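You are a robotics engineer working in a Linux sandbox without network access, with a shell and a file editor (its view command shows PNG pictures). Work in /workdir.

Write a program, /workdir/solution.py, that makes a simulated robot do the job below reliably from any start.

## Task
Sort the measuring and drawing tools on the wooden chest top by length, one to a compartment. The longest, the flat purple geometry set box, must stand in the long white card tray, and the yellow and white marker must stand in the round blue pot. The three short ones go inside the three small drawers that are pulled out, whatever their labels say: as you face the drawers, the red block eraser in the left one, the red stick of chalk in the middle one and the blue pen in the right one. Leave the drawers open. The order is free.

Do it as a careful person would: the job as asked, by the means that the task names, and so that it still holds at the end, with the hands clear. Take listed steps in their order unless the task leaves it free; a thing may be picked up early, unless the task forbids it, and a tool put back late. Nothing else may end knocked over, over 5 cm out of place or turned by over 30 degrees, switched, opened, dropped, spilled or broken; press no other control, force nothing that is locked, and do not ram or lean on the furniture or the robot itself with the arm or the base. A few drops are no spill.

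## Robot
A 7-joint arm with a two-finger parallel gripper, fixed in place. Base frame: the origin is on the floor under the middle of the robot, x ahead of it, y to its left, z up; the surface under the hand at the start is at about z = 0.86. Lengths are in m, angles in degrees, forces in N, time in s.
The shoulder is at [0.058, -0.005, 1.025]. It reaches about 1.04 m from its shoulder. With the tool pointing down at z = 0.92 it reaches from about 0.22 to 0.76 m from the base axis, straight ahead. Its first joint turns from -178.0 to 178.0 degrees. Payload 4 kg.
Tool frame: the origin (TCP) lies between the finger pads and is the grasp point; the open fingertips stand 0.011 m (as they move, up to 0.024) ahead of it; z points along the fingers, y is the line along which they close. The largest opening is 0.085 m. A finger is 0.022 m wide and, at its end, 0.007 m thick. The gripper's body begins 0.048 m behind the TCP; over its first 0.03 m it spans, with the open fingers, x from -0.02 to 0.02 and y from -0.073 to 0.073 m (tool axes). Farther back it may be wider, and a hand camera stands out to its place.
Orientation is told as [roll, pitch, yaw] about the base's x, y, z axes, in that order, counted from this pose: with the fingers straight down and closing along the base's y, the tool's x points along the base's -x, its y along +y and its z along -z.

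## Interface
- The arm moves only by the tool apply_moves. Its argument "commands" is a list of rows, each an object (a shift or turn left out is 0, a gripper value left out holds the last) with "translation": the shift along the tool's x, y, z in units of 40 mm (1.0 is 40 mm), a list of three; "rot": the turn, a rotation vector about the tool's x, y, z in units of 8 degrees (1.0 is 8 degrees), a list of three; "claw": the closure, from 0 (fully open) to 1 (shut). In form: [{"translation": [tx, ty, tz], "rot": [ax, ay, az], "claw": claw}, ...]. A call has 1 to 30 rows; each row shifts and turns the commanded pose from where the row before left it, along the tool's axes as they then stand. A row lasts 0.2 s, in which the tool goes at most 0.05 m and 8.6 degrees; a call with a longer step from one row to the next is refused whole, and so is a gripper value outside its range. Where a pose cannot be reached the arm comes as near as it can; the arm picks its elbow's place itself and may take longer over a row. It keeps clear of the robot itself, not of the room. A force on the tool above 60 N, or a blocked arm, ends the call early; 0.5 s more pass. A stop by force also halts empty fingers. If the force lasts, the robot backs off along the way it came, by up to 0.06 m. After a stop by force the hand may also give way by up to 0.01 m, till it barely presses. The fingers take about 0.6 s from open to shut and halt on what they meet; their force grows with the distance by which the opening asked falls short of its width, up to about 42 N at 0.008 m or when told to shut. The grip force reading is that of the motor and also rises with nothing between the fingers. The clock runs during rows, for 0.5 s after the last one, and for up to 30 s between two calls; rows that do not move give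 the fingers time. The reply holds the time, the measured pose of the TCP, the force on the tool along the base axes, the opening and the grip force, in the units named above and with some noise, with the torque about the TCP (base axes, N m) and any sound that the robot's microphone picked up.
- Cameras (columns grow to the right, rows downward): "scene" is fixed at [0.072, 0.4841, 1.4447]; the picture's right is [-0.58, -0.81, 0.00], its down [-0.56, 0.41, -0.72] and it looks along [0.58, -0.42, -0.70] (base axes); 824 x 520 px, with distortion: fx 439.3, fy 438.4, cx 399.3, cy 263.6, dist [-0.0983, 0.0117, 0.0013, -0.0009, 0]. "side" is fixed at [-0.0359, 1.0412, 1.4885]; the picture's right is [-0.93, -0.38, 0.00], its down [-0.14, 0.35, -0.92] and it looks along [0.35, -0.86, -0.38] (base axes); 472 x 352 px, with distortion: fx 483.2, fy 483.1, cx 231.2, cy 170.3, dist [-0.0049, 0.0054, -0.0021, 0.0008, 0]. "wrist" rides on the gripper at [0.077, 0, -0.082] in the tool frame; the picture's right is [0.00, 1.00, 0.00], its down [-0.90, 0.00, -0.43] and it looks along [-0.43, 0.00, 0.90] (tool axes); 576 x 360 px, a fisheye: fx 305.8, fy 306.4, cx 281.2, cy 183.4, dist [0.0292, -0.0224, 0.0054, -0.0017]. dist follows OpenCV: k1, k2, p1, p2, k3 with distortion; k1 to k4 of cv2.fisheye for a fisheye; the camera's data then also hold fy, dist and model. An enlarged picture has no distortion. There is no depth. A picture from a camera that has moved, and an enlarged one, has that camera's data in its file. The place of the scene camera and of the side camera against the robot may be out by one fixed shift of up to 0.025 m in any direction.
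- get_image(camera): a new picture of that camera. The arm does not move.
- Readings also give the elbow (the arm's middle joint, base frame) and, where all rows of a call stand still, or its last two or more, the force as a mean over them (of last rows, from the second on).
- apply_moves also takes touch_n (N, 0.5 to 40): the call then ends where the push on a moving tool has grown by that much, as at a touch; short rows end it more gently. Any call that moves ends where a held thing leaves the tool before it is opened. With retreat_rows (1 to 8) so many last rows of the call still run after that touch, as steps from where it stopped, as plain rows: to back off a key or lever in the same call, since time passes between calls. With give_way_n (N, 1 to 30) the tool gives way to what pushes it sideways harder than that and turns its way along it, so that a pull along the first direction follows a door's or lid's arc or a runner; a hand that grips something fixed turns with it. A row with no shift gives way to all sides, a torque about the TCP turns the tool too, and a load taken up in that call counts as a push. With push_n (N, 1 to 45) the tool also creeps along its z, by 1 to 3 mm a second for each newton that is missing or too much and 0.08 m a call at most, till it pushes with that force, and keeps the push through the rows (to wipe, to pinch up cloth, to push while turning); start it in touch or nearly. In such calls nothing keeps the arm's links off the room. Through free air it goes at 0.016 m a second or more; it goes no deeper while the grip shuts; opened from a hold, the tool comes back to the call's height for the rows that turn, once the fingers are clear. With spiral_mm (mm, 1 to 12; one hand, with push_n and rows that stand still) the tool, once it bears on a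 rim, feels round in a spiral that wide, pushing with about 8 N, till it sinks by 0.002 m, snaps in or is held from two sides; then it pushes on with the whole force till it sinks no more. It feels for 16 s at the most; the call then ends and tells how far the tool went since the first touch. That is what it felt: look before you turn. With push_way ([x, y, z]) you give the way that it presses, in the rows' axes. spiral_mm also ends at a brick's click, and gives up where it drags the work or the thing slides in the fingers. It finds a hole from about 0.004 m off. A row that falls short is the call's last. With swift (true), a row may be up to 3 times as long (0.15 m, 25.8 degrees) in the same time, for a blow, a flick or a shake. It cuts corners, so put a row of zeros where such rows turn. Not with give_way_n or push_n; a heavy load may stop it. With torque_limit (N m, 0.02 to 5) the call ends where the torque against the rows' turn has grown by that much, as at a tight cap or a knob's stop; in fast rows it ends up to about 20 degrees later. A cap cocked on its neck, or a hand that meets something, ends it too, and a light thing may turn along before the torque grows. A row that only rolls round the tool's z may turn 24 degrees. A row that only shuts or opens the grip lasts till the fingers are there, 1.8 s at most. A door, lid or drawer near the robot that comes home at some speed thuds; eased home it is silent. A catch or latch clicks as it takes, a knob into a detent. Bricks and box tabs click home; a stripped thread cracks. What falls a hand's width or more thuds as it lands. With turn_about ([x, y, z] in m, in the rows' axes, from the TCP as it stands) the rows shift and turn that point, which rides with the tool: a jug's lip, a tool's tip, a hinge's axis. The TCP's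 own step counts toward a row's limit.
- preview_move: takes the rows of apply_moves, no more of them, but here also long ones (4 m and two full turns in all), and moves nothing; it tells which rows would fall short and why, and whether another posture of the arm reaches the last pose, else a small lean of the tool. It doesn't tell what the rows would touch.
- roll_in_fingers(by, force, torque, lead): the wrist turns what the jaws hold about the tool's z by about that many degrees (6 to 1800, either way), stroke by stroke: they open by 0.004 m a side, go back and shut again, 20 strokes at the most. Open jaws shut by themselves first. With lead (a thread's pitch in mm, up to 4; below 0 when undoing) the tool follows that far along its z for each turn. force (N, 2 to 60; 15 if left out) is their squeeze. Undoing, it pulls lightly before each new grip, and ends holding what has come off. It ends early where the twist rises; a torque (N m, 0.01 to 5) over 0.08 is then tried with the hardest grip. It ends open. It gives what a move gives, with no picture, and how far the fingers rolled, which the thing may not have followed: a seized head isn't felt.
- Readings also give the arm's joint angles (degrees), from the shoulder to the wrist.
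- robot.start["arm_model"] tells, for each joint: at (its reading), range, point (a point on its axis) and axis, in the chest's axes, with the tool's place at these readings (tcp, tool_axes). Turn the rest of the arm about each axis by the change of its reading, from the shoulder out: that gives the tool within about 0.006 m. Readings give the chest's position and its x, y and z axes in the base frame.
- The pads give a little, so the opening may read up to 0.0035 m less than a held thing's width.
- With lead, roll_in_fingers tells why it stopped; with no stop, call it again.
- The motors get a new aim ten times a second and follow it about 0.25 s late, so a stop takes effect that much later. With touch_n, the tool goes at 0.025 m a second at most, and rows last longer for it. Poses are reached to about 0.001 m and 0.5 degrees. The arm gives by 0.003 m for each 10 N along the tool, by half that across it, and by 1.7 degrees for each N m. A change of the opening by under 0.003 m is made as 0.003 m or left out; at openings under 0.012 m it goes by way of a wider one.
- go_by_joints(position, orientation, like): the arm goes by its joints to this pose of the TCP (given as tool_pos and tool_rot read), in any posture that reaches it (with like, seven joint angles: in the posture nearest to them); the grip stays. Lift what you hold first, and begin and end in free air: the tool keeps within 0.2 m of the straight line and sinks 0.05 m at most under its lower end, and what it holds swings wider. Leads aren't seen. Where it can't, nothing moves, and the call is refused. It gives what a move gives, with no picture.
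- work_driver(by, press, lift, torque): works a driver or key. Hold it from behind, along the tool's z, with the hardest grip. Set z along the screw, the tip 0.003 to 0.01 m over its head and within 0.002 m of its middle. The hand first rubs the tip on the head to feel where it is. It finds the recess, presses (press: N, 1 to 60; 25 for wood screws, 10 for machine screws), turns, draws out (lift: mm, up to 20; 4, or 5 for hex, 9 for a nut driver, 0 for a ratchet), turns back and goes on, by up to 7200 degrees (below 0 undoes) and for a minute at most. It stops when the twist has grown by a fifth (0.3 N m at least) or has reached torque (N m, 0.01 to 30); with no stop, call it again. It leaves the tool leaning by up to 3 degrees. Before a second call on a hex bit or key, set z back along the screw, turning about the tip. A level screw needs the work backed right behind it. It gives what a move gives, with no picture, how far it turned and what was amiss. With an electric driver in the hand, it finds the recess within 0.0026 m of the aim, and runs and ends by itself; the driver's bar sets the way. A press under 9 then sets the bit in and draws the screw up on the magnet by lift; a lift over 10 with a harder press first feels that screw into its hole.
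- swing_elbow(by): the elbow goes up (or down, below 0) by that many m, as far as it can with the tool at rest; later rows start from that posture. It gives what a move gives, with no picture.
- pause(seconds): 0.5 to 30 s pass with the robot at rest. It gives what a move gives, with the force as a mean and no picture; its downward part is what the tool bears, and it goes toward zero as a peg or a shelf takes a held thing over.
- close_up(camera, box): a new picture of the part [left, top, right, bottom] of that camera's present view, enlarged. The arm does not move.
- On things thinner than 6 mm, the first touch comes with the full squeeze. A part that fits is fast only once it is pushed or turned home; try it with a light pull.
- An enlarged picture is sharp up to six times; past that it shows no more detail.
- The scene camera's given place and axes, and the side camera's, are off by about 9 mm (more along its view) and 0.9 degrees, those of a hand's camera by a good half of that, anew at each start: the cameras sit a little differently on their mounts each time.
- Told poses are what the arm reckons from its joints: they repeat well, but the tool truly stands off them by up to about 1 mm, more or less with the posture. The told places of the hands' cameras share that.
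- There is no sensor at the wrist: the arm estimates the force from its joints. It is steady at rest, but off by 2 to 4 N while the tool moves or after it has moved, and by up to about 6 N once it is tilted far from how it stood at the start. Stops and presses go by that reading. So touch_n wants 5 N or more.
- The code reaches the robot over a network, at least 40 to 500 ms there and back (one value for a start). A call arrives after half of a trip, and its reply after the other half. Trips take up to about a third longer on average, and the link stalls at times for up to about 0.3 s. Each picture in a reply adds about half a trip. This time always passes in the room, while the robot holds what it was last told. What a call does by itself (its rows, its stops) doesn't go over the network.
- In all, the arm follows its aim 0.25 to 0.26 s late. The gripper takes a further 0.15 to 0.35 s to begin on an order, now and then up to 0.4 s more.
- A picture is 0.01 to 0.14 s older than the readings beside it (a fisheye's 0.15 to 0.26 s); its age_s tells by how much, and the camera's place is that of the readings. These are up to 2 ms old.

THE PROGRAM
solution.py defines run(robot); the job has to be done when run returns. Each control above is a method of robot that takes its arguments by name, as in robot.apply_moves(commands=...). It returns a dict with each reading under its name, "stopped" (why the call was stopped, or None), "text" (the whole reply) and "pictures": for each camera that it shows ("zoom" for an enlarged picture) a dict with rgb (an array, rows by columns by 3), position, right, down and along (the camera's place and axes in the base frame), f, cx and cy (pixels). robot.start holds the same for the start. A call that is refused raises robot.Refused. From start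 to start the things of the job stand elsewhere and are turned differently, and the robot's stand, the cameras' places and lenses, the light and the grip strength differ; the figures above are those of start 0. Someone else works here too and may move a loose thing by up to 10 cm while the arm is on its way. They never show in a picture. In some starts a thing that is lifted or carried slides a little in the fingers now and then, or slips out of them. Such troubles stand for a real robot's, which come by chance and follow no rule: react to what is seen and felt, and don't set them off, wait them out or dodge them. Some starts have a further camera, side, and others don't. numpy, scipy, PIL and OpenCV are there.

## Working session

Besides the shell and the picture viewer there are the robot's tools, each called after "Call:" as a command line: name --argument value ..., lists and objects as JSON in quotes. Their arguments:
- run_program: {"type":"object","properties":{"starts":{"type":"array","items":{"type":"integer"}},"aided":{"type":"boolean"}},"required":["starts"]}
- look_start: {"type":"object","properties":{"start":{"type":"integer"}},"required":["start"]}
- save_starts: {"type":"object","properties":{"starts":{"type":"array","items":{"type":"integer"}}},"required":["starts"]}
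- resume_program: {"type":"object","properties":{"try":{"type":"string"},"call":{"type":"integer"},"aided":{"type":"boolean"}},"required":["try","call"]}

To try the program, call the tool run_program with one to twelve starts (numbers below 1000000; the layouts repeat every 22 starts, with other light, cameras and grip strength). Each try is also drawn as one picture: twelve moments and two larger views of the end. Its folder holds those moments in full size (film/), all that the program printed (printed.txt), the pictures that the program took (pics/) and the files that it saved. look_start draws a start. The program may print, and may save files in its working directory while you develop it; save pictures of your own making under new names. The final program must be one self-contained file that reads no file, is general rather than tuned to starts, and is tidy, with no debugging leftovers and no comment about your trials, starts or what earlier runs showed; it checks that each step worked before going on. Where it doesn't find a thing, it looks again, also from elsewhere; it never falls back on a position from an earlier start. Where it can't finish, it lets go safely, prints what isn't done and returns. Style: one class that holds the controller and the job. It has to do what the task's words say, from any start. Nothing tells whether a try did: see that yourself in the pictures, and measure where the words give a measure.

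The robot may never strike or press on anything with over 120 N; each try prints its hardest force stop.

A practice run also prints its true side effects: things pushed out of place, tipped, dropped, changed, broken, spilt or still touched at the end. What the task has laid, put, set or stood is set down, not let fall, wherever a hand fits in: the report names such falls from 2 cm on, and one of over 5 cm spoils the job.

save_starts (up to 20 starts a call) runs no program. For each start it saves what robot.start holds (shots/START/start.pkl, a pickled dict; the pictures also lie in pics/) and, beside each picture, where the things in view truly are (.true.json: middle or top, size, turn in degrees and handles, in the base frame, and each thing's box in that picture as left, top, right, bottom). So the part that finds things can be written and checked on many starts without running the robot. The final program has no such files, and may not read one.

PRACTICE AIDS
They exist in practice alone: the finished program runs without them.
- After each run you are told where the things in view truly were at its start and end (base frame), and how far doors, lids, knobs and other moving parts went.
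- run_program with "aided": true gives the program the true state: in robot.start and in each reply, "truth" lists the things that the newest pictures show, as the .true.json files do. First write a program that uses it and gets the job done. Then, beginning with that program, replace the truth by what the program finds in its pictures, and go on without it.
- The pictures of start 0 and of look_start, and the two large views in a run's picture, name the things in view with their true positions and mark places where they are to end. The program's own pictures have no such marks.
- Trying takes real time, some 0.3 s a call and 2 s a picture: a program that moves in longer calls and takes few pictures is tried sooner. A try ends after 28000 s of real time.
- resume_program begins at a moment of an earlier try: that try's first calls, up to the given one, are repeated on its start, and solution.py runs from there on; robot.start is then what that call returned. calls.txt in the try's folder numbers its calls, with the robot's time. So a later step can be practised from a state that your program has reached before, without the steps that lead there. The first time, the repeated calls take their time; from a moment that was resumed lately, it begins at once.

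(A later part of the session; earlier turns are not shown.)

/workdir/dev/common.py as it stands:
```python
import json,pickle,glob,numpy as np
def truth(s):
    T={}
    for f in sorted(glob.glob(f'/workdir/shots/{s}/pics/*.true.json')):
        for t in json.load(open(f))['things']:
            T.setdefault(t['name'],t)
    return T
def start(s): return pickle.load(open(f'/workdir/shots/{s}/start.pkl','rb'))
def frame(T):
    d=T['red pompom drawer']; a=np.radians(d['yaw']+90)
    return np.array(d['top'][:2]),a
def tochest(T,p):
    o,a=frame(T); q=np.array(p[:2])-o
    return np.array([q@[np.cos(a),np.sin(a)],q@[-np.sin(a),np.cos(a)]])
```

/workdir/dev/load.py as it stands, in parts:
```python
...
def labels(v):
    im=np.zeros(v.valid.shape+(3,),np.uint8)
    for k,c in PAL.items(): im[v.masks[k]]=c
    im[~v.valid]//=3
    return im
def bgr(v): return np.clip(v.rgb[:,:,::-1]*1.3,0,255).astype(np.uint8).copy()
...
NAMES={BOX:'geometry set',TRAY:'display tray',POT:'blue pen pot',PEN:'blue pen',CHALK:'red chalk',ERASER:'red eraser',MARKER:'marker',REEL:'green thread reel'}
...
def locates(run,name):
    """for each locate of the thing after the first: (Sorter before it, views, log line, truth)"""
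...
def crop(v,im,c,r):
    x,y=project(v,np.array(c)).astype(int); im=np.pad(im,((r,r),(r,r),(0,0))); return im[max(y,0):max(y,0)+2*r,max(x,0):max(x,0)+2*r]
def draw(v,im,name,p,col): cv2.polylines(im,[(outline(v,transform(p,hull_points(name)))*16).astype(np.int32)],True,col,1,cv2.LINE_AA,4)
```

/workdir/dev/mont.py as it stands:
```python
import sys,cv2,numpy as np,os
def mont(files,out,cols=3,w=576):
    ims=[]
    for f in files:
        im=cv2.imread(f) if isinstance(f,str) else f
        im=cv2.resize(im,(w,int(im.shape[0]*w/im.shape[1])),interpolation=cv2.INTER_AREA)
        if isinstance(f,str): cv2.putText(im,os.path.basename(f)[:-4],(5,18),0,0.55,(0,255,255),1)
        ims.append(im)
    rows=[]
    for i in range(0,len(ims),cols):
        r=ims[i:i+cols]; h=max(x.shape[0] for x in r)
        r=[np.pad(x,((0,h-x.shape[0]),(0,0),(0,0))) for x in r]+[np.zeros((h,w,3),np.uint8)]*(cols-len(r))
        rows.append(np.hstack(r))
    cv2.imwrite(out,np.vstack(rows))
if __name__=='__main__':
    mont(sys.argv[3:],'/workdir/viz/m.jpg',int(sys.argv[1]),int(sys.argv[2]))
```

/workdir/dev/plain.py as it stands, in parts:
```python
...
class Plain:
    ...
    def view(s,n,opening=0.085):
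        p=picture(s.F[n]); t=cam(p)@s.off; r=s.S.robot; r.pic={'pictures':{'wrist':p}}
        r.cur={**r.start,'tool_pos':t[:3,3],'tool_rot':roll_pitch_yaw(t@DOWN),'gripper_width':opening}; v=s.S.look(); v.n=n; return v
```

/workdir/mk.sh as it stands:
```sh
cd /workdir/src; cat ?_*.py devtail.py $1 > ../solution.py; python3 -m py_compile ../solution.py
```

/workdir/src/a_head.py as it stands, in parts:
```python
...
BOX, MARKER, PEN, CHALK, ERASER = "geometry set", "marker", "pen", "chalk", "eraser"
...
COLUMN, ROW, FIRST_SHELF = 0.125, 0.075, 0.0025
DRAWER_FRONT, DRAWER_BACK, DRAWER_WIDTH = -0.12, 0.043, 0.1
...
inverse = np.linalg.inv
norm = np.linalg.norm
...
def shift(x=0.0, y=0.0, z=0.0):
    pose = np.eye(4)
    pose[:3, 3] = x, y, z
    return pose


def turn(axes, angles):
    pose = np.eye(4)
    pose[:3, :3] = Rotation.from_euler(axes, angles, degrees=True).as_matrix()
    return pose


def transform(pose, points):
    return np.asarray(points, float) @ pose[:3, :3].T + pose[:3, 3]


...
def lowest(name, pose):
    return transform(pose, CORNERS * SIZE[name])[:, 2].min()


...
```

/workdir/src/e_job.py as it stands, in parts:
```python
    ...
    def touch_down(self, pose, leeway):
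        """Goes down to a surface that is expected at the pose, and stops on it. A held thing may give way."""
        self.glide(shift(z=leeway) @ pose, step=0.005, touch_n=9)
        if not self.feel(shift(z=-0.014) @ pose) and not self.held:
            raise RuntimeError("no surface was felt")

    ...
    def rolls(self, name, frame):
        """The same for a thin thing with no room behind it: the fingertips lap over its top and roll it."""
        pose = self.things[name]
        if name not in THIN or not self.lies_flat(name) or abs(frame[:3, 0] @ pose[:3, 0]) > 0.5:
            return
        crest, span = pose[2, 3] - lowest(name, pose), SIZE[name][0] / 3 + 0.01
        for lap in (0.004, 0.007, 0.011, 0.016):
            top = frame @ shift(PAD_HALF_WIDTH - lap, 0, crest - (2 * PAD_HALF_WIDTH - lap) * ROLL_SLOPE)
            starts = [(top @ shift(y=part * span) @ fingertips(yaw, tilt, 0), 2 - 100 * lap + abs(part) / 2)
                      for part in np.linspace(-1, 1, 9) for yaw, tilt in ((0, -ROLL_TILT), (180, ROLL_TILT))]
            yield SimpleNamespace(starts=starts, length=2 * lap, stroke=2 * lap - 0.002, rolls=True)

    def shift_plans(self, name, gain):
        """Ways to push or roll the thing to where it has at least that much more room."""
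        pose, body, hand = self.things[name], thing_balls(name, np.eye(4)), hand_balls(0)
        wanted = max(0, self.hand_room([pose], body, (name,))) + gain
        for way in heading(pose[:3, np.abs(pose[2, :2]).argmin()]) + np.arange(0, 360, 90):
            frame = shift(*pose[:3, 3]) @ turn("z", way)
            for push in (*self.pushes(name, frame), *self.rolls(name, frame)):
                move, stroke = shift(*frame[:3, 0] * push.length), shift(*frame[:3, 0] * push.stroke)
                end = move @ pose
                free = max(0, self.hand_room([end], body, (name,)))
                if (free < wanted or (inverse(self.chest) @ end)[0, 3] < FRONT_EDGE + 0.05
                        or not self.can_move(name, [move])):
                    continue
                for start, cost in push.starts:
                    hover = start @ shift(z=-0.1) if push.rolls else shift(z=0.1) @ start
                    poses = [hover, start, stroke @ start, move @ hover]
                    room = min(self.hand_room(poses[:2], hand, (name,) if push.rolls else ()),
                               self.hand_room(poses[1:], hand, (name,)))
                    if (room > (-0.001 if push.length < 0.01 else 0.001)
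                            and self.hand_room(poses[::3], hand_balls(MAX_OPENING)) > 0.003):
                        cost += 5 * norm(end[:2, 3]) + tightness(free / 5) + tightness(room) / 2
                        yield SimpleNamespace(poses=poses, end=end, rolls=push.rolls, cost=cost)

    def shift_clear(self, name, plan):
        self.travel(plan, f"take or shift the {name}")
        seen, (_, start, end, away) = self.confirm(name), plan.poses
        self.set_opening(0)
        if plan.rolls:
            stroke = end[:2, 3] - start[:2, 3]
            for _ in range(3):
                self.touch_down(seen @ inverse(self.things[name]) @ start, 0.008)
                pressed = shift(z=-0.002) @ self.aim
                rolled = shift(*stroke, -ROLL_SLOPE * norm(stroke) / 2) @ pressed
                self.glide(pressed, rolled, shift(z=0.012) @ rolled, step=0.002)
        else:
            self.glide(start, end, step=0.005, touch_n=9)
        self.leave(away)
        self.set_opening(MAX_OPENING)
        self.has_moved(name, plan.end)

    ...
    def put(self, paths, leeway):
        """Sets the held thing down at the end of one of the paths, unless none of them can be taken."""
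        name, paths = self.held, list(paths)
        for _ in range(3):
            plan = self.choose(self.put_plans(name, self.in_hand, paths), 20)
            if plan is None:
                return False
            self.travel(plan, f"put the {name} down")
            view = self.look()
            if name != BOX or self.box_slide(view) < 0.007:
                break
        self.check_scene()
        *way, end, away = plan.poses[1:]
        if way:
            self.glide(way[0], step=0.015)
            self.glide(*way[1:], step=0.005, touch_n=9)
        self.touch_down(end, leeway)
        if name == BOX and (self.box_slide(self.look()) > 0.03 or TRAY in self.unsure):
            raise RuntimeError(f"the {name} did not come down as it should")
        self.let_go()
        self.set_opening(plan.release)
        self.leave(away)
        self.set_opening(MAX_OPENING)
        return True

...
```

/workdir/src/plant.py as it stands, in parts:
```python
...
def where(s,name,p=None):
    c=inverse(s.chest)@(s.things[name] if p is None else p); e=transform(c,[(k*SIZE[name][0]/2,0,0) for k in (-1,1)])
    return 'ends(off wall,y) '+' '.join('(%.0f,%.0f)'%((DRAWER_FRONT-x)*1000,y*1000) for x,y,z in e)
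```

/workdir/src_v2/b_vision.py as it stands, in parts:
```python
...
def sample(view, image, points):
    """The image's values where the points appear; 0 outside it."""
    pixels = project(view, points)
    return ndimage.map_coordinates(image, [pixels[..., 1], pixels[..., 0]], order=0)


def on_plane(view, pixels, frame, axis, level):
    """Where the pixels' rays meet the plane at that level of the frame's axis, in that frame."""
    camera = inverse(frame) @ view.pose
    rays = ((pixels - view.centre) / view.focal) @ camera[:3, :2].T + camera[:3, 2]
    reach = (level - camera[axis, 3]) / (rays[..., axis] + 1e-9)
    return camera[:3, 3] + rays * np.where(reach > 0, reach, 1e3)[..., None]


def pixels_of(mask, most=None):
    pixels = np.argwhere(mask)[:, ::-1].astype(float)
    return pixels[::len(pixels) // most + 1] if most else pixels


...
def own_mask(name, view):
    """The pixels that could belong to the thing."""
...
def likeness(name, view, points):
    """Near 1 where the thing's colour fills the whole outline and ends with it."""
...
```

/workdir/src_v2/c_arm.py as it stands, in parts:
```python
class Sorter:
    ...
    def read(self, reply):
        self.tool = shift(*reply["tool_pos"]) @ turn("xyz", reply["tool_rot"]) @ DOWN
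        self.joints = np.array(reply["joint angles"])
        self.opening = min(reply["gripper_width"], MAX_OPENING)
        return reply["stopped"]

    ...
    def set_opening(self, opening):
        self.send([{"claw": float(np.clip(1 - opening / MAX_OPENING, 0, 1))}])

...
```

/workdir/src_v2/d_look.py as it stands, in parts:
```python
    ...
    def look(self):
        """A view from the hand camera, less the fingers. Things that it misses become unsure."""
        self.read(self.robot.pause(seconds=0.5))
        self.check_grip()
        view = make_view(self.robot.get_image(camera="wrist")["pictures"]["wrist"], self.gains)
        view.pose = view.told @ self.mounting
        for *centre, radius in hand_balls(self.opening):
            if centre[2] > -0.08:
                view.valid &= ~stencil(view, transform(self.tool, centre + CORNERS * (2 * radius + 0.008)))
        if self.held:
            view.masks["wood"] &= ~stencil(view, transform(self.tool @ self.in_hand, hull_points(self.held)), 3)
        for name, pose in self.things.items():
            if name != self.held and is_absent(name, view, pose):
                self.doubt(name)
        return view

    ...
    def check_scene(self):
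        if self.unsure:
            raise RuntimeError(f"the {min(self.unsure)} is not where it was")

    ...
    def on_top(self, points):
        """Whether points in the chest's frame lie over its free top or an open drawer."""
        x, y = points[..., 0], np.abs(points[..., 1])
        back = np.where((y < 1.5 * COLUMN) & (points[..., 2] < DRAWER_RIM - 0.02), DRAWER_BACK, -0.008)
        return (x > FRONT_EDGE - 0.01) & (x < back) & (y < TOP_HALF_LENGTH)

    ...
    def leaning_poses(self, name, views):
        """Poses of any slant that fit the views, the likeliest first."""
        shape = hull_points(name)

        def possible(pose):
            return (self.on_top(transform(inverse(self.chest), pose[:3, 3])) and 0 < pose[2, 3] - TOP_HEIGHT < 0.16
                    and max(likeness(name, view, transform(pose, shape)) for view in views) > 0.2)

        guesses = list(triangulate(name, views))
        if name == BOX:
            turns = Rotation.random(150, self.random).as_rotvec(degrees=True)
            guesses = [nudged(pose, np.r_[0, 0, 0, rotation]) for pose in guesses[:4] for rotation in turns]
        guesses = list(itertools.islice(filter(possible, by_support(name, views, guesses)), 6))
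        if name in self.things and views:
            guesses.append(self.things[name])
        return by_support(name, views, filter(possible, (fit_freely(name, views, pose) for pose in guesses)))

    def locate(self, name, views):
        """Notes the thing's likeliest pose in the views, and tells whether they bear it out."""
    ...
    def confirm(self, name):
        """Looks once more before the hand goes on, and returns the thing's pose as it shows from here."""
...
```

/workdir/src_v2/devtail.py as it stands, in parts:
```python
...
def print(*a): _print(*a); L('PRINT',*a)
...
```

```bash
cd /workdir && awk '/RES planted marker/{f=1} f' runs/037_start5/log.txt | grep "^@ locate marker\|^@ confirm\|^RES\|ABSENT" | sed 's/ends(off wall,y)//; s/  */ /g' | head -40; sed -n 171,334p src/b_vision.py
```

```text
RES planted marker (8,141) (8,-9)
@ locate marker 2 True [-129. 43. 6.] rise 0 err [ 14.7 -16.9 -0. ] 
@ confirm [ 9.5 -0.4 0. ] 0.4 err [ 8.3 -9.9 -0. ]
RES roll 6 (6,141) (7,-9)
@ locate marker 2 False [-137. 43. 6.] rise 0 err [ 8. -23.5 -0. ] 
@ locate marker 3 False [-137. 43. 6.] rise 0 err [ 8. -23.5 -0. ] 
@ locate marker 3 False [-137. 43. 6.] rise 0 err [ 8. -23.5 -0. ] 
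@ locate marker 5 True [-129. 43. 6.] rise 0 err [ 14.4 -17.7 -0. ] 
@ confirm [11.5 -0.6 0. ] 0.4 err [ 6.7 -9.1 -0. ]
RES roll 6 (6,141) (7,-9)
@ locate marker 2 False [-137. 43. 6.] rise 0 err [ 8.8 -23.4 -0. ] 
@ locate marker 3 True [-126. 71. 1.] rise -41 err [-2.9 3.9 -4.6] 
RES grasp 7.1 open 47
@ confirm [-8.6 -0.7 -7.8] 6.9 err [ 4.5 -5. -4.6]
@ confirm [-4.4 0.3 -3.8] 7.1 err [ 0.2 -0.9 -4.6]
@ locate marker 2 True [-129. 39. 6.] rise 0 err [ 17.4 -20.2 -0. ] 
@ locate marker 2 True [-129. 42. 6.] rise 0 err [ 15.2 -18.1 -0. ] 
@ confirm [11.4 -0.2 0. ] 0.8 err [ 7.3 -10. -0. ]
RES roll 6 (6,141) (7,-9)
@ locate marker 2 True [-127. 89. 6.] rise 0 err [-17.1 16.6 -0. ] 
@ locate marker 2 True [-129. 41. 6.] rise 0 err [ 15.6 -18.8 -0. ] 
@ locate marker 2 True [-127. 70. 2.] rise -42 err [-3.7 2.9 -3.6] 
RES grasp 7.5 open 25
RES sorted marker False
@ locate marker 2 True [-129. 39. 6.] rise 0 err [ 17.1 -20.2 -0. ] 
@ locate marker 2 True [-127. 88. 6.] rise 0 err [-16. 15.5 -0. ] 
@ locate marker 2 True [-129. 42. 6.] rise 0 err [ 15.2 -18.9 -0. ] 
@ locate marker 2 True [-129. 42. 6.] rise 0 err [ 14.8 -18. -0. ] 
@ confirm [11.2 -1.3 0. ] 1.0 err [ 7.8 -9.2 -0. ]
RES roll 6 (7,140) (7,-10)
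@ locate marker 2 True [-127. 88. 6.] rise 0 err [-16.4 16.7 -0. ] 
@ locate marker 2 True [-129. 38. 6.] rise 0 err [ 18. -20.6 -0. ] 
@ locate marker 2 True [-129. 43. 6.] rise 0 err [ 14.6 -17. -0. ] 
@ confirm [11.7 -0.1 0. ] 0.7 err [ 6.3 -8.7 -0. ]
RES roll 6 (7,140) (7,-10)
@ locate marker 2 True [-127. 70. 1.] rise -41 err [-2.9 3.9 -4.9] 
RES sorted marker False
@ locate marker 2 True [-129. 43. 6.] rise 0 err [ 14.2 -16.7 -0. ] 
@ confirm [10.1 -0.5 0. ] 2.2 err [ 7.4 -9.3 -0. ]
RES roll 6 (7,140) (7,-10)
def hull_points(name):
    """Points whose convex hull is the thing's shape, in its own frame."""
    size = np.r_[PEN_BODY, SIZE[name][1:]] if name == PEN else SIZE[name]
    if name in (BOX, TRAY, ERASER):
        return CORNERS * size
    angles = np.linspace(0, 2 * np.pi, 16, endpoint=False)
    drum = np.array([(np.cos(angle), np.sin(angle), end) for angle in angles for end in (-1, 1)]) / 2
    return (drum if name in (POT, REEL) else drum[:, ::-1]) * size


def own_mask(name, view):
    """The pixels that could belong to the thing."""
    masks = view.masks
    if name not in masks:
        own = masks[COLOUR[name]]
        if name in (PEN, MARKER):  # narrow pale patches that join its colour are its caps or its gloss
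            width = int(0.025 * view.focal / np.clip(view.pose[2, 3] - TOP_HEIGHT, 0.1, 0.23))
            foreign = np.any([masks[colour] for colour in ("wood", "dark", "red", "yellow", "green", "blue")], axis=0)
            broad = cv2.morphologyEx((own | ~foreign).astype(np.uint8), cv2.MORPH_OPEN, np.ones((width, width)))
            likely = ndimage.binary_closing(own | (~foreign & (broad == 0)), np.ones((5, 5)))
            own = own | (ndimage.binary_propagation(own, mask=likely) & view.valid)
        elif name in (BOX, POT):
            own = ndimage.binary_fill_holes(ndimage.binary_opening(own, iterations=2))
        masks[name] = own
    return masks[name]


def running_sum(image):
    """Sums along the rows, from which sum_inside reads."""
    return np.pad(cv2.GaussianBlur(image.astype(np.float32), (0, 0), 1.0), 1).cumsum(1)


def sum_inside(polygon, sums):
    """The sum of an image over a convex polygon, given its running sum."""
    top, bottom = np.clip([polygon[:, 1].min(), polygon[:, 1].max()], -1, len(sums))
    count = int(bottom - top) + 1
    rows = (top + (np.arange(count) + 0.5) * (bottom - top) / count)[:, None]
    (x0, y0), (x1, y1) = polygon.T, np.roll(polygon, 1, axis=0).T
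    crossings = x0 + (rows - y0) * (x1 - x0) / (y1 - y0 + 1e-9)
    crossed = (rows - y0) * (rows - y1) < 0
    left = np.where(crossed, crossings, 1e4).min(1)
    right = np.maximum(left, np.where(crossed, crossings, -1e4).max(1))
    ends = ndimage.map_coordinates(sums, [np.tile(rows[:, 0], 2) + 1, np.r_[left, right] + 0.5],
                                   order=1, mode="nearest")
    return (ends[count:] - ends[:count]).sum() * (bottom - top) / count


def support(name, view, points):
    """How much of the outline is filled by the thing's colour, less what speaks against it."""
    if name not in view.sums:
        against = np.where(view.masks["wood"], 1.0, 0.0 if name == TRAY else 0.4) * view.valid
        view.sums[name] = running_sum(np.where(own_mask(name, view), 1.0, -against))
    return sum_inside(outline(view, points), view.sums[name])


def by_support(name, views, poses):
    """The poses, those that the views support best first."""
    shape = hull_points(name)
    return sorted(poses, key=lambda pose: -sum(support(name, view, transform(pose, shape)) for view in views))


def stencil(view, points, grow=0):
    """The mask of the points' outline, grown by that many pixels."""
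    image = np.zeros(view.valid.shape, np.uint8)
    polygon = outline(view, points).round().astype(np.int32)
    cv2.fillConvexPoly(image, polygon, 1)
    if grow:
        cv2.polylines(image, [polygon], True, int(grow > 0), 2 * abs(grow) - 1)
    return image > 0


def likeness(name, view, points):
    """Near 1 where the thing's colour fills the whole outline and ends with it."""
    inner = stencil(view, points, -1)
    ring = stencil(view, points, 7) & ~stencil(view, points, 3)
    own = own_mask(name, view)
    if inner.sum() < 20:
        return 0.0
    in_view = min(1.0, stencil(view, points).sum() / cv2.contourArea(outline(view, points)))
    return own[inner].mean() * in_view - own[ring].sum() / max(ring.sum(), 1)


def fit_pose(name, views, posed, steps, stiffness=0.0):
    """The best-supported pose among posed(values); steps is the scale of the values."""
    shape, values = hull_points(name), np.zeros(len(steps))

    def cost(values):
        points = transform(posed(values * steps), shape)
        return stiffness * values @ values - sum(support(name, view, points) for view in views)

    for size in (1.0, -0.5):
        simplex = values + np.vstack([np.zeros(len(steps)), size * np.eye(len(steps))])
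        values = minimize(cost, values, method="Nelder-Mead",
                          options={"initial_simplex": simplex, "xatol": 0.02, "fatol": 0.5}).x
    return posed(values * steps)


def fit_level(name, views, pose, stiffness=0.0):
    """Fits a pose by shifting and turning it on the level."""
    def posed(values):
        return shift(*pose[:3, 3]) @ shift(*values[:2]) @ turn("z", values[2]) @ shift(*-pose[:3, 3]) @ pose
    return fit_pose(name, views, posed, np.array([0.006, 0.006, 6]), stiffness)


def blobs(mask, least):
    """The pixels of the mask's biggest patches."""
    _, labels, stats, _ = cv2.connectedComponentsWithStats(mask.astype(np.uint8))
    order = 1 + np.argsort(-stats[1:, cv2.CC_STAT_AREA])[:8]
    return [pixels_of(labels == index, 1500) for index in order if stats[index, cv2.CC_STAT_AREA] >= least]


def is_absent(name, view, pose):
    """Whether the view shows bare wood where the thing should be."""
    small = name in THIN or name == REEL
    points = transform(pose, hull_points(name) * (1 if small else 1 - 0.012 / SIZE[name]))
    depths = transform(inverse(view.pose), points)[:, 2]
    if depths.min() < 0.02 or depths.min() > 0.6:
        return False
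    inner = stencil(view, points, -2) & view.valid
    if small and inner.sum() < 0.25 * cv2.contourArea(outline(view, points)):
        return False
    return (view.masks["wood"] & inner).sum() > max(80, inner.sum() * (0.7 if small else 0.06))


def spills(name, view, pose):
    """Whether the patch of the thing's colour reaches well beyond its outline."""
    points, own = transform(pose, hull_points(name)), own_mask(name, view) & view.valid
    patch = ndimage.binary_propagation(stencil(view, points) & own, mask=own)
    return (patch & ~stencil(view, points, 5)).sum() > max(200, 0.04 * patch.sum())


def sightings(name, view):
    """For each patch of the thing's colour, two planes through it; their normals grow as it narrows."""
    for pixels in blobs(own_mask(name, view), 1500 if name == BOX else 60)[:4]:
        rays = np.column_stack([pixels - view.centre, np.full(len(pixels), view.focal)]) @ view.pose[:3, :3].T
        _, spreads, axes = np.linalg.svd(rays / norm(rays, axis=1, keepdims=True), full_matrices=False)
        normals = axes[1:] * spreads[0] / (spreads[1:, None] + 1e-6)
        yield np.column_stack([normals, normals @ view.pose[:3, 3]])


def triangulate(name, views):
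    """Poses in which a long thing would cover a patch of its colour in each of two views."""
    for first, second in itertools.combinations([list(sightings(name, view)) for view in views], 2):
        for planes in map(np.vstack, itertools.product(first, second)):
            point = np.linalg.lstsq(planes[:, :3], planes[:, 3], rcond=None)[0]
            if norm(planes[:, :3] @ point - planes[:, 3]) < 0.6:
                yield along(point, np.cross(planes[1, :3], planes[3, :3]))


def fit_freely(name, views, pose):
    """Fits a pose by shifting and turning it in all directions."""
    return fit_pose(name, views, lambda values: nudged(pose, values), np.repeat([0.008, 8], 3))


def barcode_down(views, pose):
    """The box's pose with its x pointing away from the white barcode label, if that shows."""
    label = np.array([(x, y, SIZE[BOX][2] / 2) for x in (0.045, 0.06, 0.075) for y in (-0.025, 0, 0.025)])
    if pose[2, 2] < 0:
        pose = pose @ turn("x", 180)

    def whiteness(pose):
        return sum(sample(view, view.masks["grey"] & view.valid, transform(pose, label)).sum() for view in views)

    return min(pose, pose @ turn("z", 180), key=whiteness)
```

```bash
cd /workdir && cat > /tmp/m.py <<'E'
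import sys; sys.path.insert(0,'/workdir/dev')
from load import *
from mont import mont
ims=[]
for run in ('037_start5','037_start13','037_start7'):
  for i,(S,V,l,T) in enumerate(locates(run,MARKER)):
    if i>3: break
    t=T['marker']; p=shift(*t['centre'])@turn('z',t['yaw']-90); xs=np.arange(-0.08,0.0801,0.001); o=''
    if t['centre'][2]>0.87: continue
    for v in V:
        m=sample(v,v.masks['yellow'],transform(p,np.c_[xs,0*xs,0*xs]))
        if m.sum()>20: o+=' [%.0f %.0f]'%(xs[m].min()*1000,xs[m].max()*1000)
        if run=='037_start5' and i in (1,2):
            im=bgr(v); draw(v,im,MARKER,p,(0,0,255)); ims.append(crop(v,im,t['centre'],130)); lb=labels(v); lb[own_mask(MARKER,v)&~v.masks['yellow']]=255; ims.append(crop(v,lb,t['centre'],130))
    print(run,i,o)
mont(ims,'/workdir/viz/m.jpg',4,400)
E
python /tmp/m.py
```

```text
037_start5 0  [-18 60] [-24 56] [-26 53]
037_start5 1  [-29 37] [-21 59]
037_start5 2  [-29 35] [-21 62]
037_start5 3  [-29 35] [-21 62] [-25 50]
037_start13 0  [-23 52] [-25 55] [-27 50]
037_start13 1  [-23 56] [1 55]
037_start13 2  [-23 56] [1 55] [9 55]
037_start13 3  [-24 57] [-4 53]
037_start7 0  [-27 53] [-26 54] [-27 53]
037_start7 1  [-28 51] [-22 58]
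037_start7 2  [-53 28] [-59 23]
037_start7 3  [-52 30] [-57 23]
```

View /workdir/viz/m.jpg

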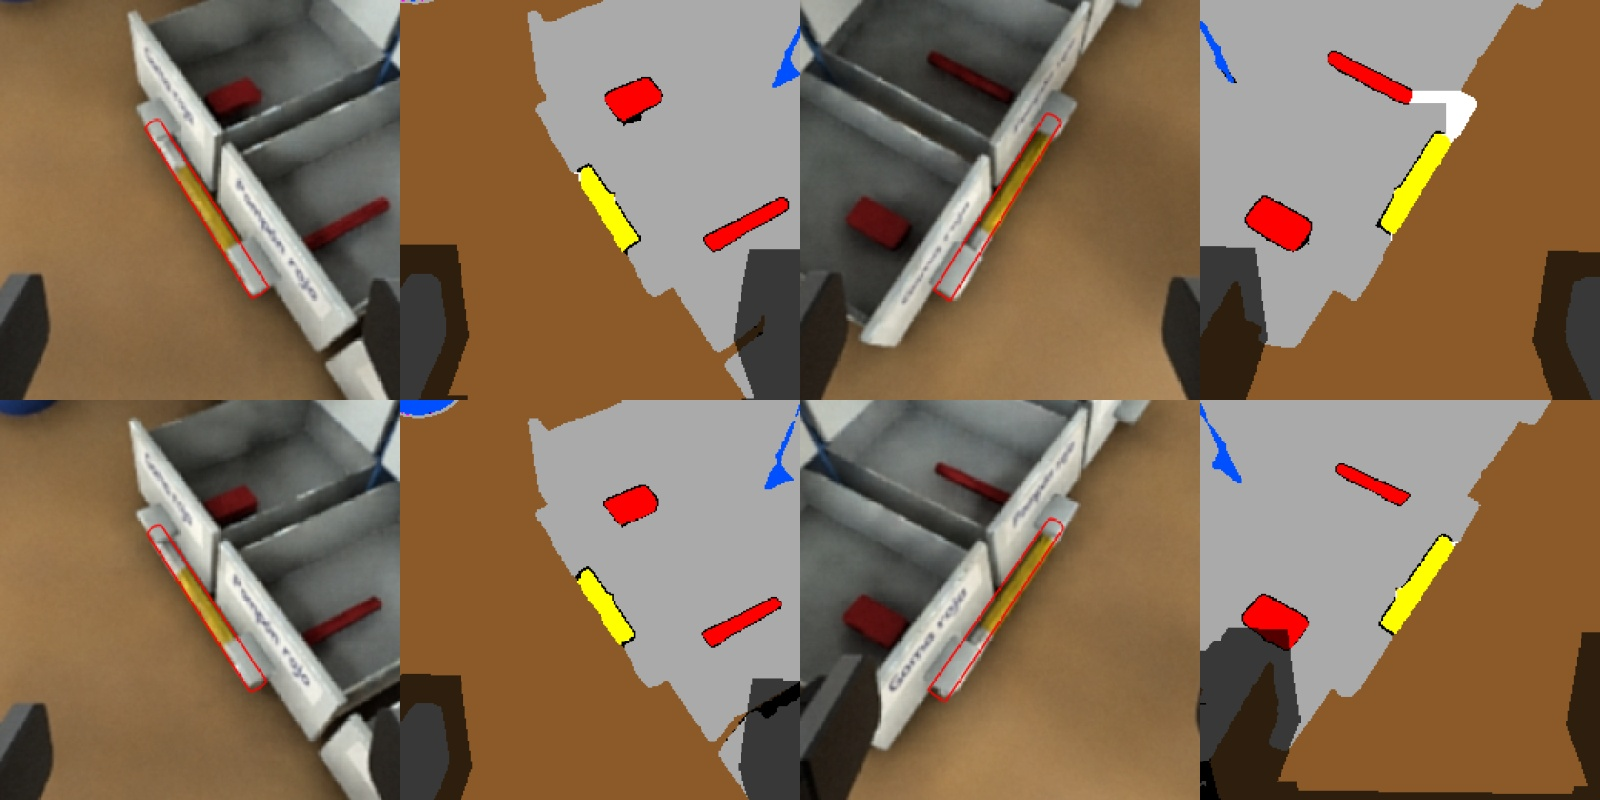

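```bash
cd /workdir && sed -n 18,72p src/b_vision.py; python - <<'E'
p='/workdir/src/e_job.py'; s=open(p).read()
s=s.replace("for lap in (0.004, 0.007, 0.011, 0.016):","for lap in (0.004, 0.006, 0.008, 0.011, 0.016):")
s=s.replace("2 - 100 * lap + abs(part) / 2","3.6 - 200 * lap + abs(part) / 2")
s=s.replace("stroke=2 * lap - 0.002","stroke=1.8 * lap")
s=s.replace("(-0.001 if push.length < 0.01 else 0.001)","(-0.0005 if push.length < 0.015 else 0.001)")
s=s.replace('''        seen, (_, start, end, away) = self.confirm(name), plan.poses
        self.set_opening(0)
''','''        self.look()
        self.check_scene()
        self.set_opening(0)
        _, start, end, away = plan.poses
''')
s=s.replace("self.touch_down(seen @ inverse(self.things[name]) @ start, 0.008)","self.touch_down(shift(z=-0.006) @ start, 0.014)")
open(p,'w').write(s)
p='/workdir/src/d_look.py'; s=open(p).read()
old=s[s.index("            return (self.on_top(transform(inverse(self.chest), pose[:3, 3])) and 0 <"):s.index("        guesses = list(triangulate")]
new='''            middle = transform(inverse(self.chest), pose[:3, 3])
            return (self.on_top(middle) and 0.3 * (pose[2, 3] - lowest(name, pose)) < middle[2] < 0.16
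                    and max(likeness(name, view, transform(pose, shape)) for view in views) > 0.2)

'''
open(p,'w').write(s.replace(old,new))
E
cat > /tmp/m.py <<'E'
import sys,copy; sys.path.insert(0,'/workdir/dev')
from load import *
for run in sys.argv[1:]:
  for i,(S,V,l,T) in enumerate(locates(run,MARKER)):
    t=T['marker']; o=''; th=dict(S.things); c=transform(inverse(S.chest),t['centre'])
    if i>16 or c[0]<-0.16 or c[2]>0.01: continue
    for mode in (0,1):
        S.things=dict(th)
        for v in V:
            v.masks.pop(MARKER,None); v.sums.pop(MARKER,None)
            if mode:
                g=v.masks['grey'].copy(); x,y,_=on_plane(v,pixels_of(g),S.chest,2,0.006).T; g[g]=(x>DRAWER_FRONT)&(abs(y)<1.5*COLUMN); v.masks['dark']=v.masks['dark']|g
        r=S.locate(MARKER,V); e=(S.things[MARKER][:3,3]-t['centre'])@S.chest[:3,:3]*1000; o+=' | %5.1f %5.1f %4.1f'%tuple(e) if r else ' |     none        '
    print(run[4:],len(V),o,flush=True)
E
(python /tmp/m.py 037_start5 > /tmp/n1.txt 2>&1 & python /tmp/m.py 037_start7 037_start12 037_start13 > /tmp/n2.txt 2>&1; wait); cat /tmp/n1.txt /tmp/n2.txt
```

```text
def colour_masks(rgb):
    hue, saturation, value = hue_saturation_value(rgb)
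    bands = {"red": (338, 374, 0.52), "wood": (17, 42, 0.3), "yellow": (40, 66, 0.62),
             "green": (80, 165, 0.38), "blue": (195, 238, 0.25), "navy": (195, 228, 0.25),
             "purple": (248, 325, 0.11)}
    masks = {colour: ((hue - low) % 360 < high - low) & (saturation > least) & (saturation * value > 0.03)
             for colour, (low, high, least) in bands.items()}
    masks["wood"] &= ~masks["yellow"]
    masks["grey"] = (saturation <= 0.3) & (value > 0.05) & ~masks["purple"]
    masks["dark"] = value <= 0.05
    return masks


def make_view(picture, gains):
    """The picture without distortion, as colour masks, with its camera's pose and lens."""
    height, width = picture["rgb"].shape[:2]
    focal, distortion = picture["f"], np.array(picture.get("dist", np.zeros(5)), float)
    lens = np.array([[focal, 0, picture["cx"]], [0, picture.get("fy", focal), picture["cy"]], [0, 0, 1]])
    fisheye = picture.get("model") == "fisheye"
    size = (int(width * 1.5), int(height * 1.55)) if fisheye else (width, height)
    ideal = np.array([[focal, 0, size[0] / 2], [0, focal, size[1] / 2], [0, 0, 1]])
    maps = (cv2.fisheye if fisheye else cv2).initUndistortRectifyMap(
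        lens, distortion, np.eye(3), ideal, size, cv2.CV_32FC1)
    rgb = cv2.remap(picture["rgb"], *maps, cv2.INTER_LINEAR, borderMode=cv2.BORDER_REPLICATE) * gains
    valid = (maps[0] > 0) & (maps[0] < width - 1) & (maps[1] > 0) & (maps[1] < height - 1)
    told = shift(*picture["position"])
    told[:3, :3] = np.column_stack([picture["right"], picture["down"], picture["along"]])
    masks = {colour: mask & valid for colour, mask in colour_masks(rgb).items()}
    return SimpleNamespace(told=told, pose=told, focal=focal, centre=ideal[:2, 2], rgb=rgb,
                           masks=masks, valid=valid, sums={})


def project(view, points):
    local = (points - view.pose[:3, 3]) @ view.pose[:3, :3]
    return view.centre + view.focal * local[..., :2] / np.maximum(local[..., 2:], 0.005)


def sample(view, image, points):
    """The image's values where the points appear; 0 outside it."""
    pixels = project(view, points)
    return ndimage.map_coordinates(image, [pixels[..., 1], pixels[..., 0]], order=0)


def on_plane(view, pixels, frame, axis, level):
    """Where the pixels' rays meet the plane at that level of the frame's axis, in that frame."""
    camera = inverse(frame) @ view.pose
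    rays = ((pixels - view.centre) / view.focal) @ camera[:3, :2].T + camera[:3, 2]
    reach = (level - camera[axis, 3]) / (rays[..., axis] + 1e-9)
    return camera[:3, 3] + rays * np.where(reach > 0, reach, 1e3)[..., None]


def pixels_of(mask, most=None):
    pixels = np.argwhere(mask)[:, ::-1].astype(float)
    return pixels[::len(pixels) // most + 1] if most else pixels

start5 2  |  -1.6 -22.3 -0.0 |   0.6  -0.6 -0.0
start5 2  |     none         |  -0.5  -0.4 -0.0
start5 3  |     none         |  -0.7  -0.5 -0.0
start5 3  |     none         |  -0.7  -0.5 -0.0
start5 5  |  -2.3 -22.7 -0.0 |  -0.6   0.2 -0.0
start5 2  |     none         |  -0.3  -0.0 -0.0
start5 3  |     none         |  -0.4   0.2 -0.0
start5 2  |  -2.0 -26.5 -0.0 |  -0.3  -0.7 -0.0
start5 2  |  -2.1 -23.6 -0.0 |  -0.4  -0.5 -0.0
start5 2  |  -0.3  23.8 -0.0 |  -0.5  -0.3 -0.0
start5 2  |  -2.3 -24.3 -0.0 |  -0.5  -2.3 -0.0
start5 2  |     none         |  -0.7  -0.6 -0.0
start5 2  |  -2.2 -26.4 -0.0 |  -0.7  -2.0 -0.0
start5 2  |  -0.3  22.2 -0.0 |  -0.6   0.1 -0.0
start5 2  |  -2.6 -24.1 -0.0 |  -0.5  -2.1 -0.0
start5 2  |  -2.3 -23.2 -0.0 |  -0.5   0.1 -0.0
start7 2  |   0.1   1.7 -0.0 |   0.7   1.4 -0.0
start7 2  |   1.2   1.1 -0.0 |   1.3   1.1 -0.0
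start12 2  |   0.6  44.6 10.0 |   0.4   6.6 -0.0
start12 2  |  -0.3   1.8 -0.0 |   0.5   2.9 -0.0
start13 2  |     none         |   0.9   0.2 -0.0
start13 3  |     none         |   0.8   0.2 -0.0
start13 2  |   3.0   1.1 -0.0 |   1.0   0.2 -0.0
start13 2  |   0.8  -0.0 -0.0 |   0.8  -0.0 -0.0
```

```bash
cd /workdir && python - <<'E'
p='/workdir/src/b_vision.py'; s=open(p).read()
s=s.replace('''                           masks=masks, valid=valid, sums={})''','''                           masks=masks, valid=valid, drawers=np.zeros_like(valid), sums={})''')
s=s.replace('''            broad = cv2.morphologyEx''','''            foreign |= view.drawers
            broad = cv2.morphologyEx''')
open(p,'w').write(s)
p='/workdir/src/d_look.py'; s=open(p).read()
s=s.replace('''        if self.held:
            view.masks["wood"] &=''','''        if not self.unknown:
            x, y, _ = on_plane(view, pixels_of(view.valid), self.chest, 2, 0.006).T
            view.drawers[view.valid] = (x > DRAWER_FRONT) & (np.abs(y) < 1.5 * COLUMN)
        if self.held:
            view.masks["wood"] &=''')
open(p,'w').write(s)
E
cat > /tmp/m.py <<'E'
import sys,copy; sys.path.insert(0,'/workdir/dev')
from load import *
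same=0
for run in sys.argv[1:]:
 run=os.path.basename(run)
 for name in (PEN,MARKER):
  if name==MARKER and run=='037_start5': continue
  for i,(S,V,l,T) in enumerate(locates(run,name)):
    if i==0: continue
    t=T[NAMES[name]]; o=[]; th=dict(S.things); c=transform(inverse(S.chest),t['centre'])
    for mode in (1,0):
        S.things=dict(th)
        for v in V:
            v.masks.pop(name,None); v.sums.pop(name,None)
            if not mode: v.drawers[:]=False
        r=S.locate(name,V); o.append((S.things[name][:3,3]-t['centre'])@S.chest[:3,:3]*1000 if r else np.full(3,999.))
    if norm(o[0]-o[1])<1.5: same+=1
    else: print(run,name,len(V),(c*1000).round(),'new',o[0].round(1),'old',o[1].round(1),flush=True)
print('same',same)
E
(python /tmp/m.py runs/037_* > /tmp/n1.txt 2>&1 & python /tmp/m.py runs/031_* > /tmp/n2.txt 2>&1; wait); cat /tmp/n1.txt /tmp/n2.txt
```

```text
037_start12 marker 2 [-127.   50.    6.] new [ 0.1  6.4 -0. ] old [ 0.6 44.6 10. ]
037_start13 marker 2 [-128. -115.    6.] new [ 0.9  0.3 -0. ] old [999. 999. 999.]
037_start13 marker 3 [-128. -115.    6.] new [ 0.8  0.2 -0. ] old [999. 999. 999.]
037_start13 marker 2 [-128. -115.    6.] new [ 0.9  0.1 -0. ] old [ 3.   1.1 -0. ]
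037_start7 pen 2 [-129.  -21.    4.] new [0.9 3.6 0.5] old [-0.3  4.6  0.5]
037_start7 marker 2 [-91. 253.  78.] new [-0.3  1.9  1.4] old [-2.4  0.4 -8.8]
same 28
same 41
```

```bash
cd /workdir && export OMP_NUM_THREADS=1; (timeout 560 python dev/kin.py 0 $(seq 0 21) > /tmp/k1.txt 2>&1 & timeout 560 python dev/kin.py 0.09 $(seq 40 61) > /tmp/k2.txt 2>&1; wait); cat /tmp/k1.txt /tmp/k2.txt | sed 's/top[0-9.]* way[0-9]* *//; s/ mar risk[0-9]* z[0-9]*//; s/ geo risk[0-9]* z[0-9]*//' | tr '\n' ';'
```

```text
0 39s ;1 45s ;2 57s aside eraserx1;3 46s ;4 48s ;5 41s ;6 47s ;7 46s ;8 46s ;9 46s aside penx1;10 56s ;40 55s aside penx1 aside markerx1;41 49s ;42 46s ;43 43s ;44 36s ;45 37s ;46 55s ;47 55s ;48 43s ;49 51s aside chalkx1;50 55s ;
```

```bash
cd /workdir && export OMP_NUM_THREADS=1; (timeout 570 python dev/kin.py 0 $(seq 11 21) > /tmp/k1.txt 2>&1 & timeout 570 python dev/kin.py 0.09 $(seq 51 61) > /tmp/k2.txt 2>&1; wait); cat /tmp/k1.txt /tmp/k2.txt | sed 's/top[0-9.]* way[0-9]* *//; s/ mar risk[0-9]* z[0-9]*//; s/ geo risk[0-9]* z[0-9]*//' | tr '\n' ';'; sh mk.sh "/tmp/lay.py plant.py t10.py"
```

```text
11 55s Skipping a look: no route for the arm.x1;12 50s ;13 38s ;14 62s aside chalkx1;15 60s Skipping a look: no route for the arm.x1;16 89s aside eraserx1 Skipping a look: no route for the arm.x1;17 52s ;18 88s aside penx1 Skipping a look: no route for the arm.x1;19 53s ;51 81s no route for the arm.x1 Skipping a look: no route for the arm.x1;52 87s aside markerx4 Not done: the marker was not seen in its compartment.x1;53 46s ;54 57s ;55 58s Skipping a look: no route for the arm.x1;56 74s ;57 53s ;58 70s aside eraserx1 Skipping a look: no route for the arm.x1;
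```

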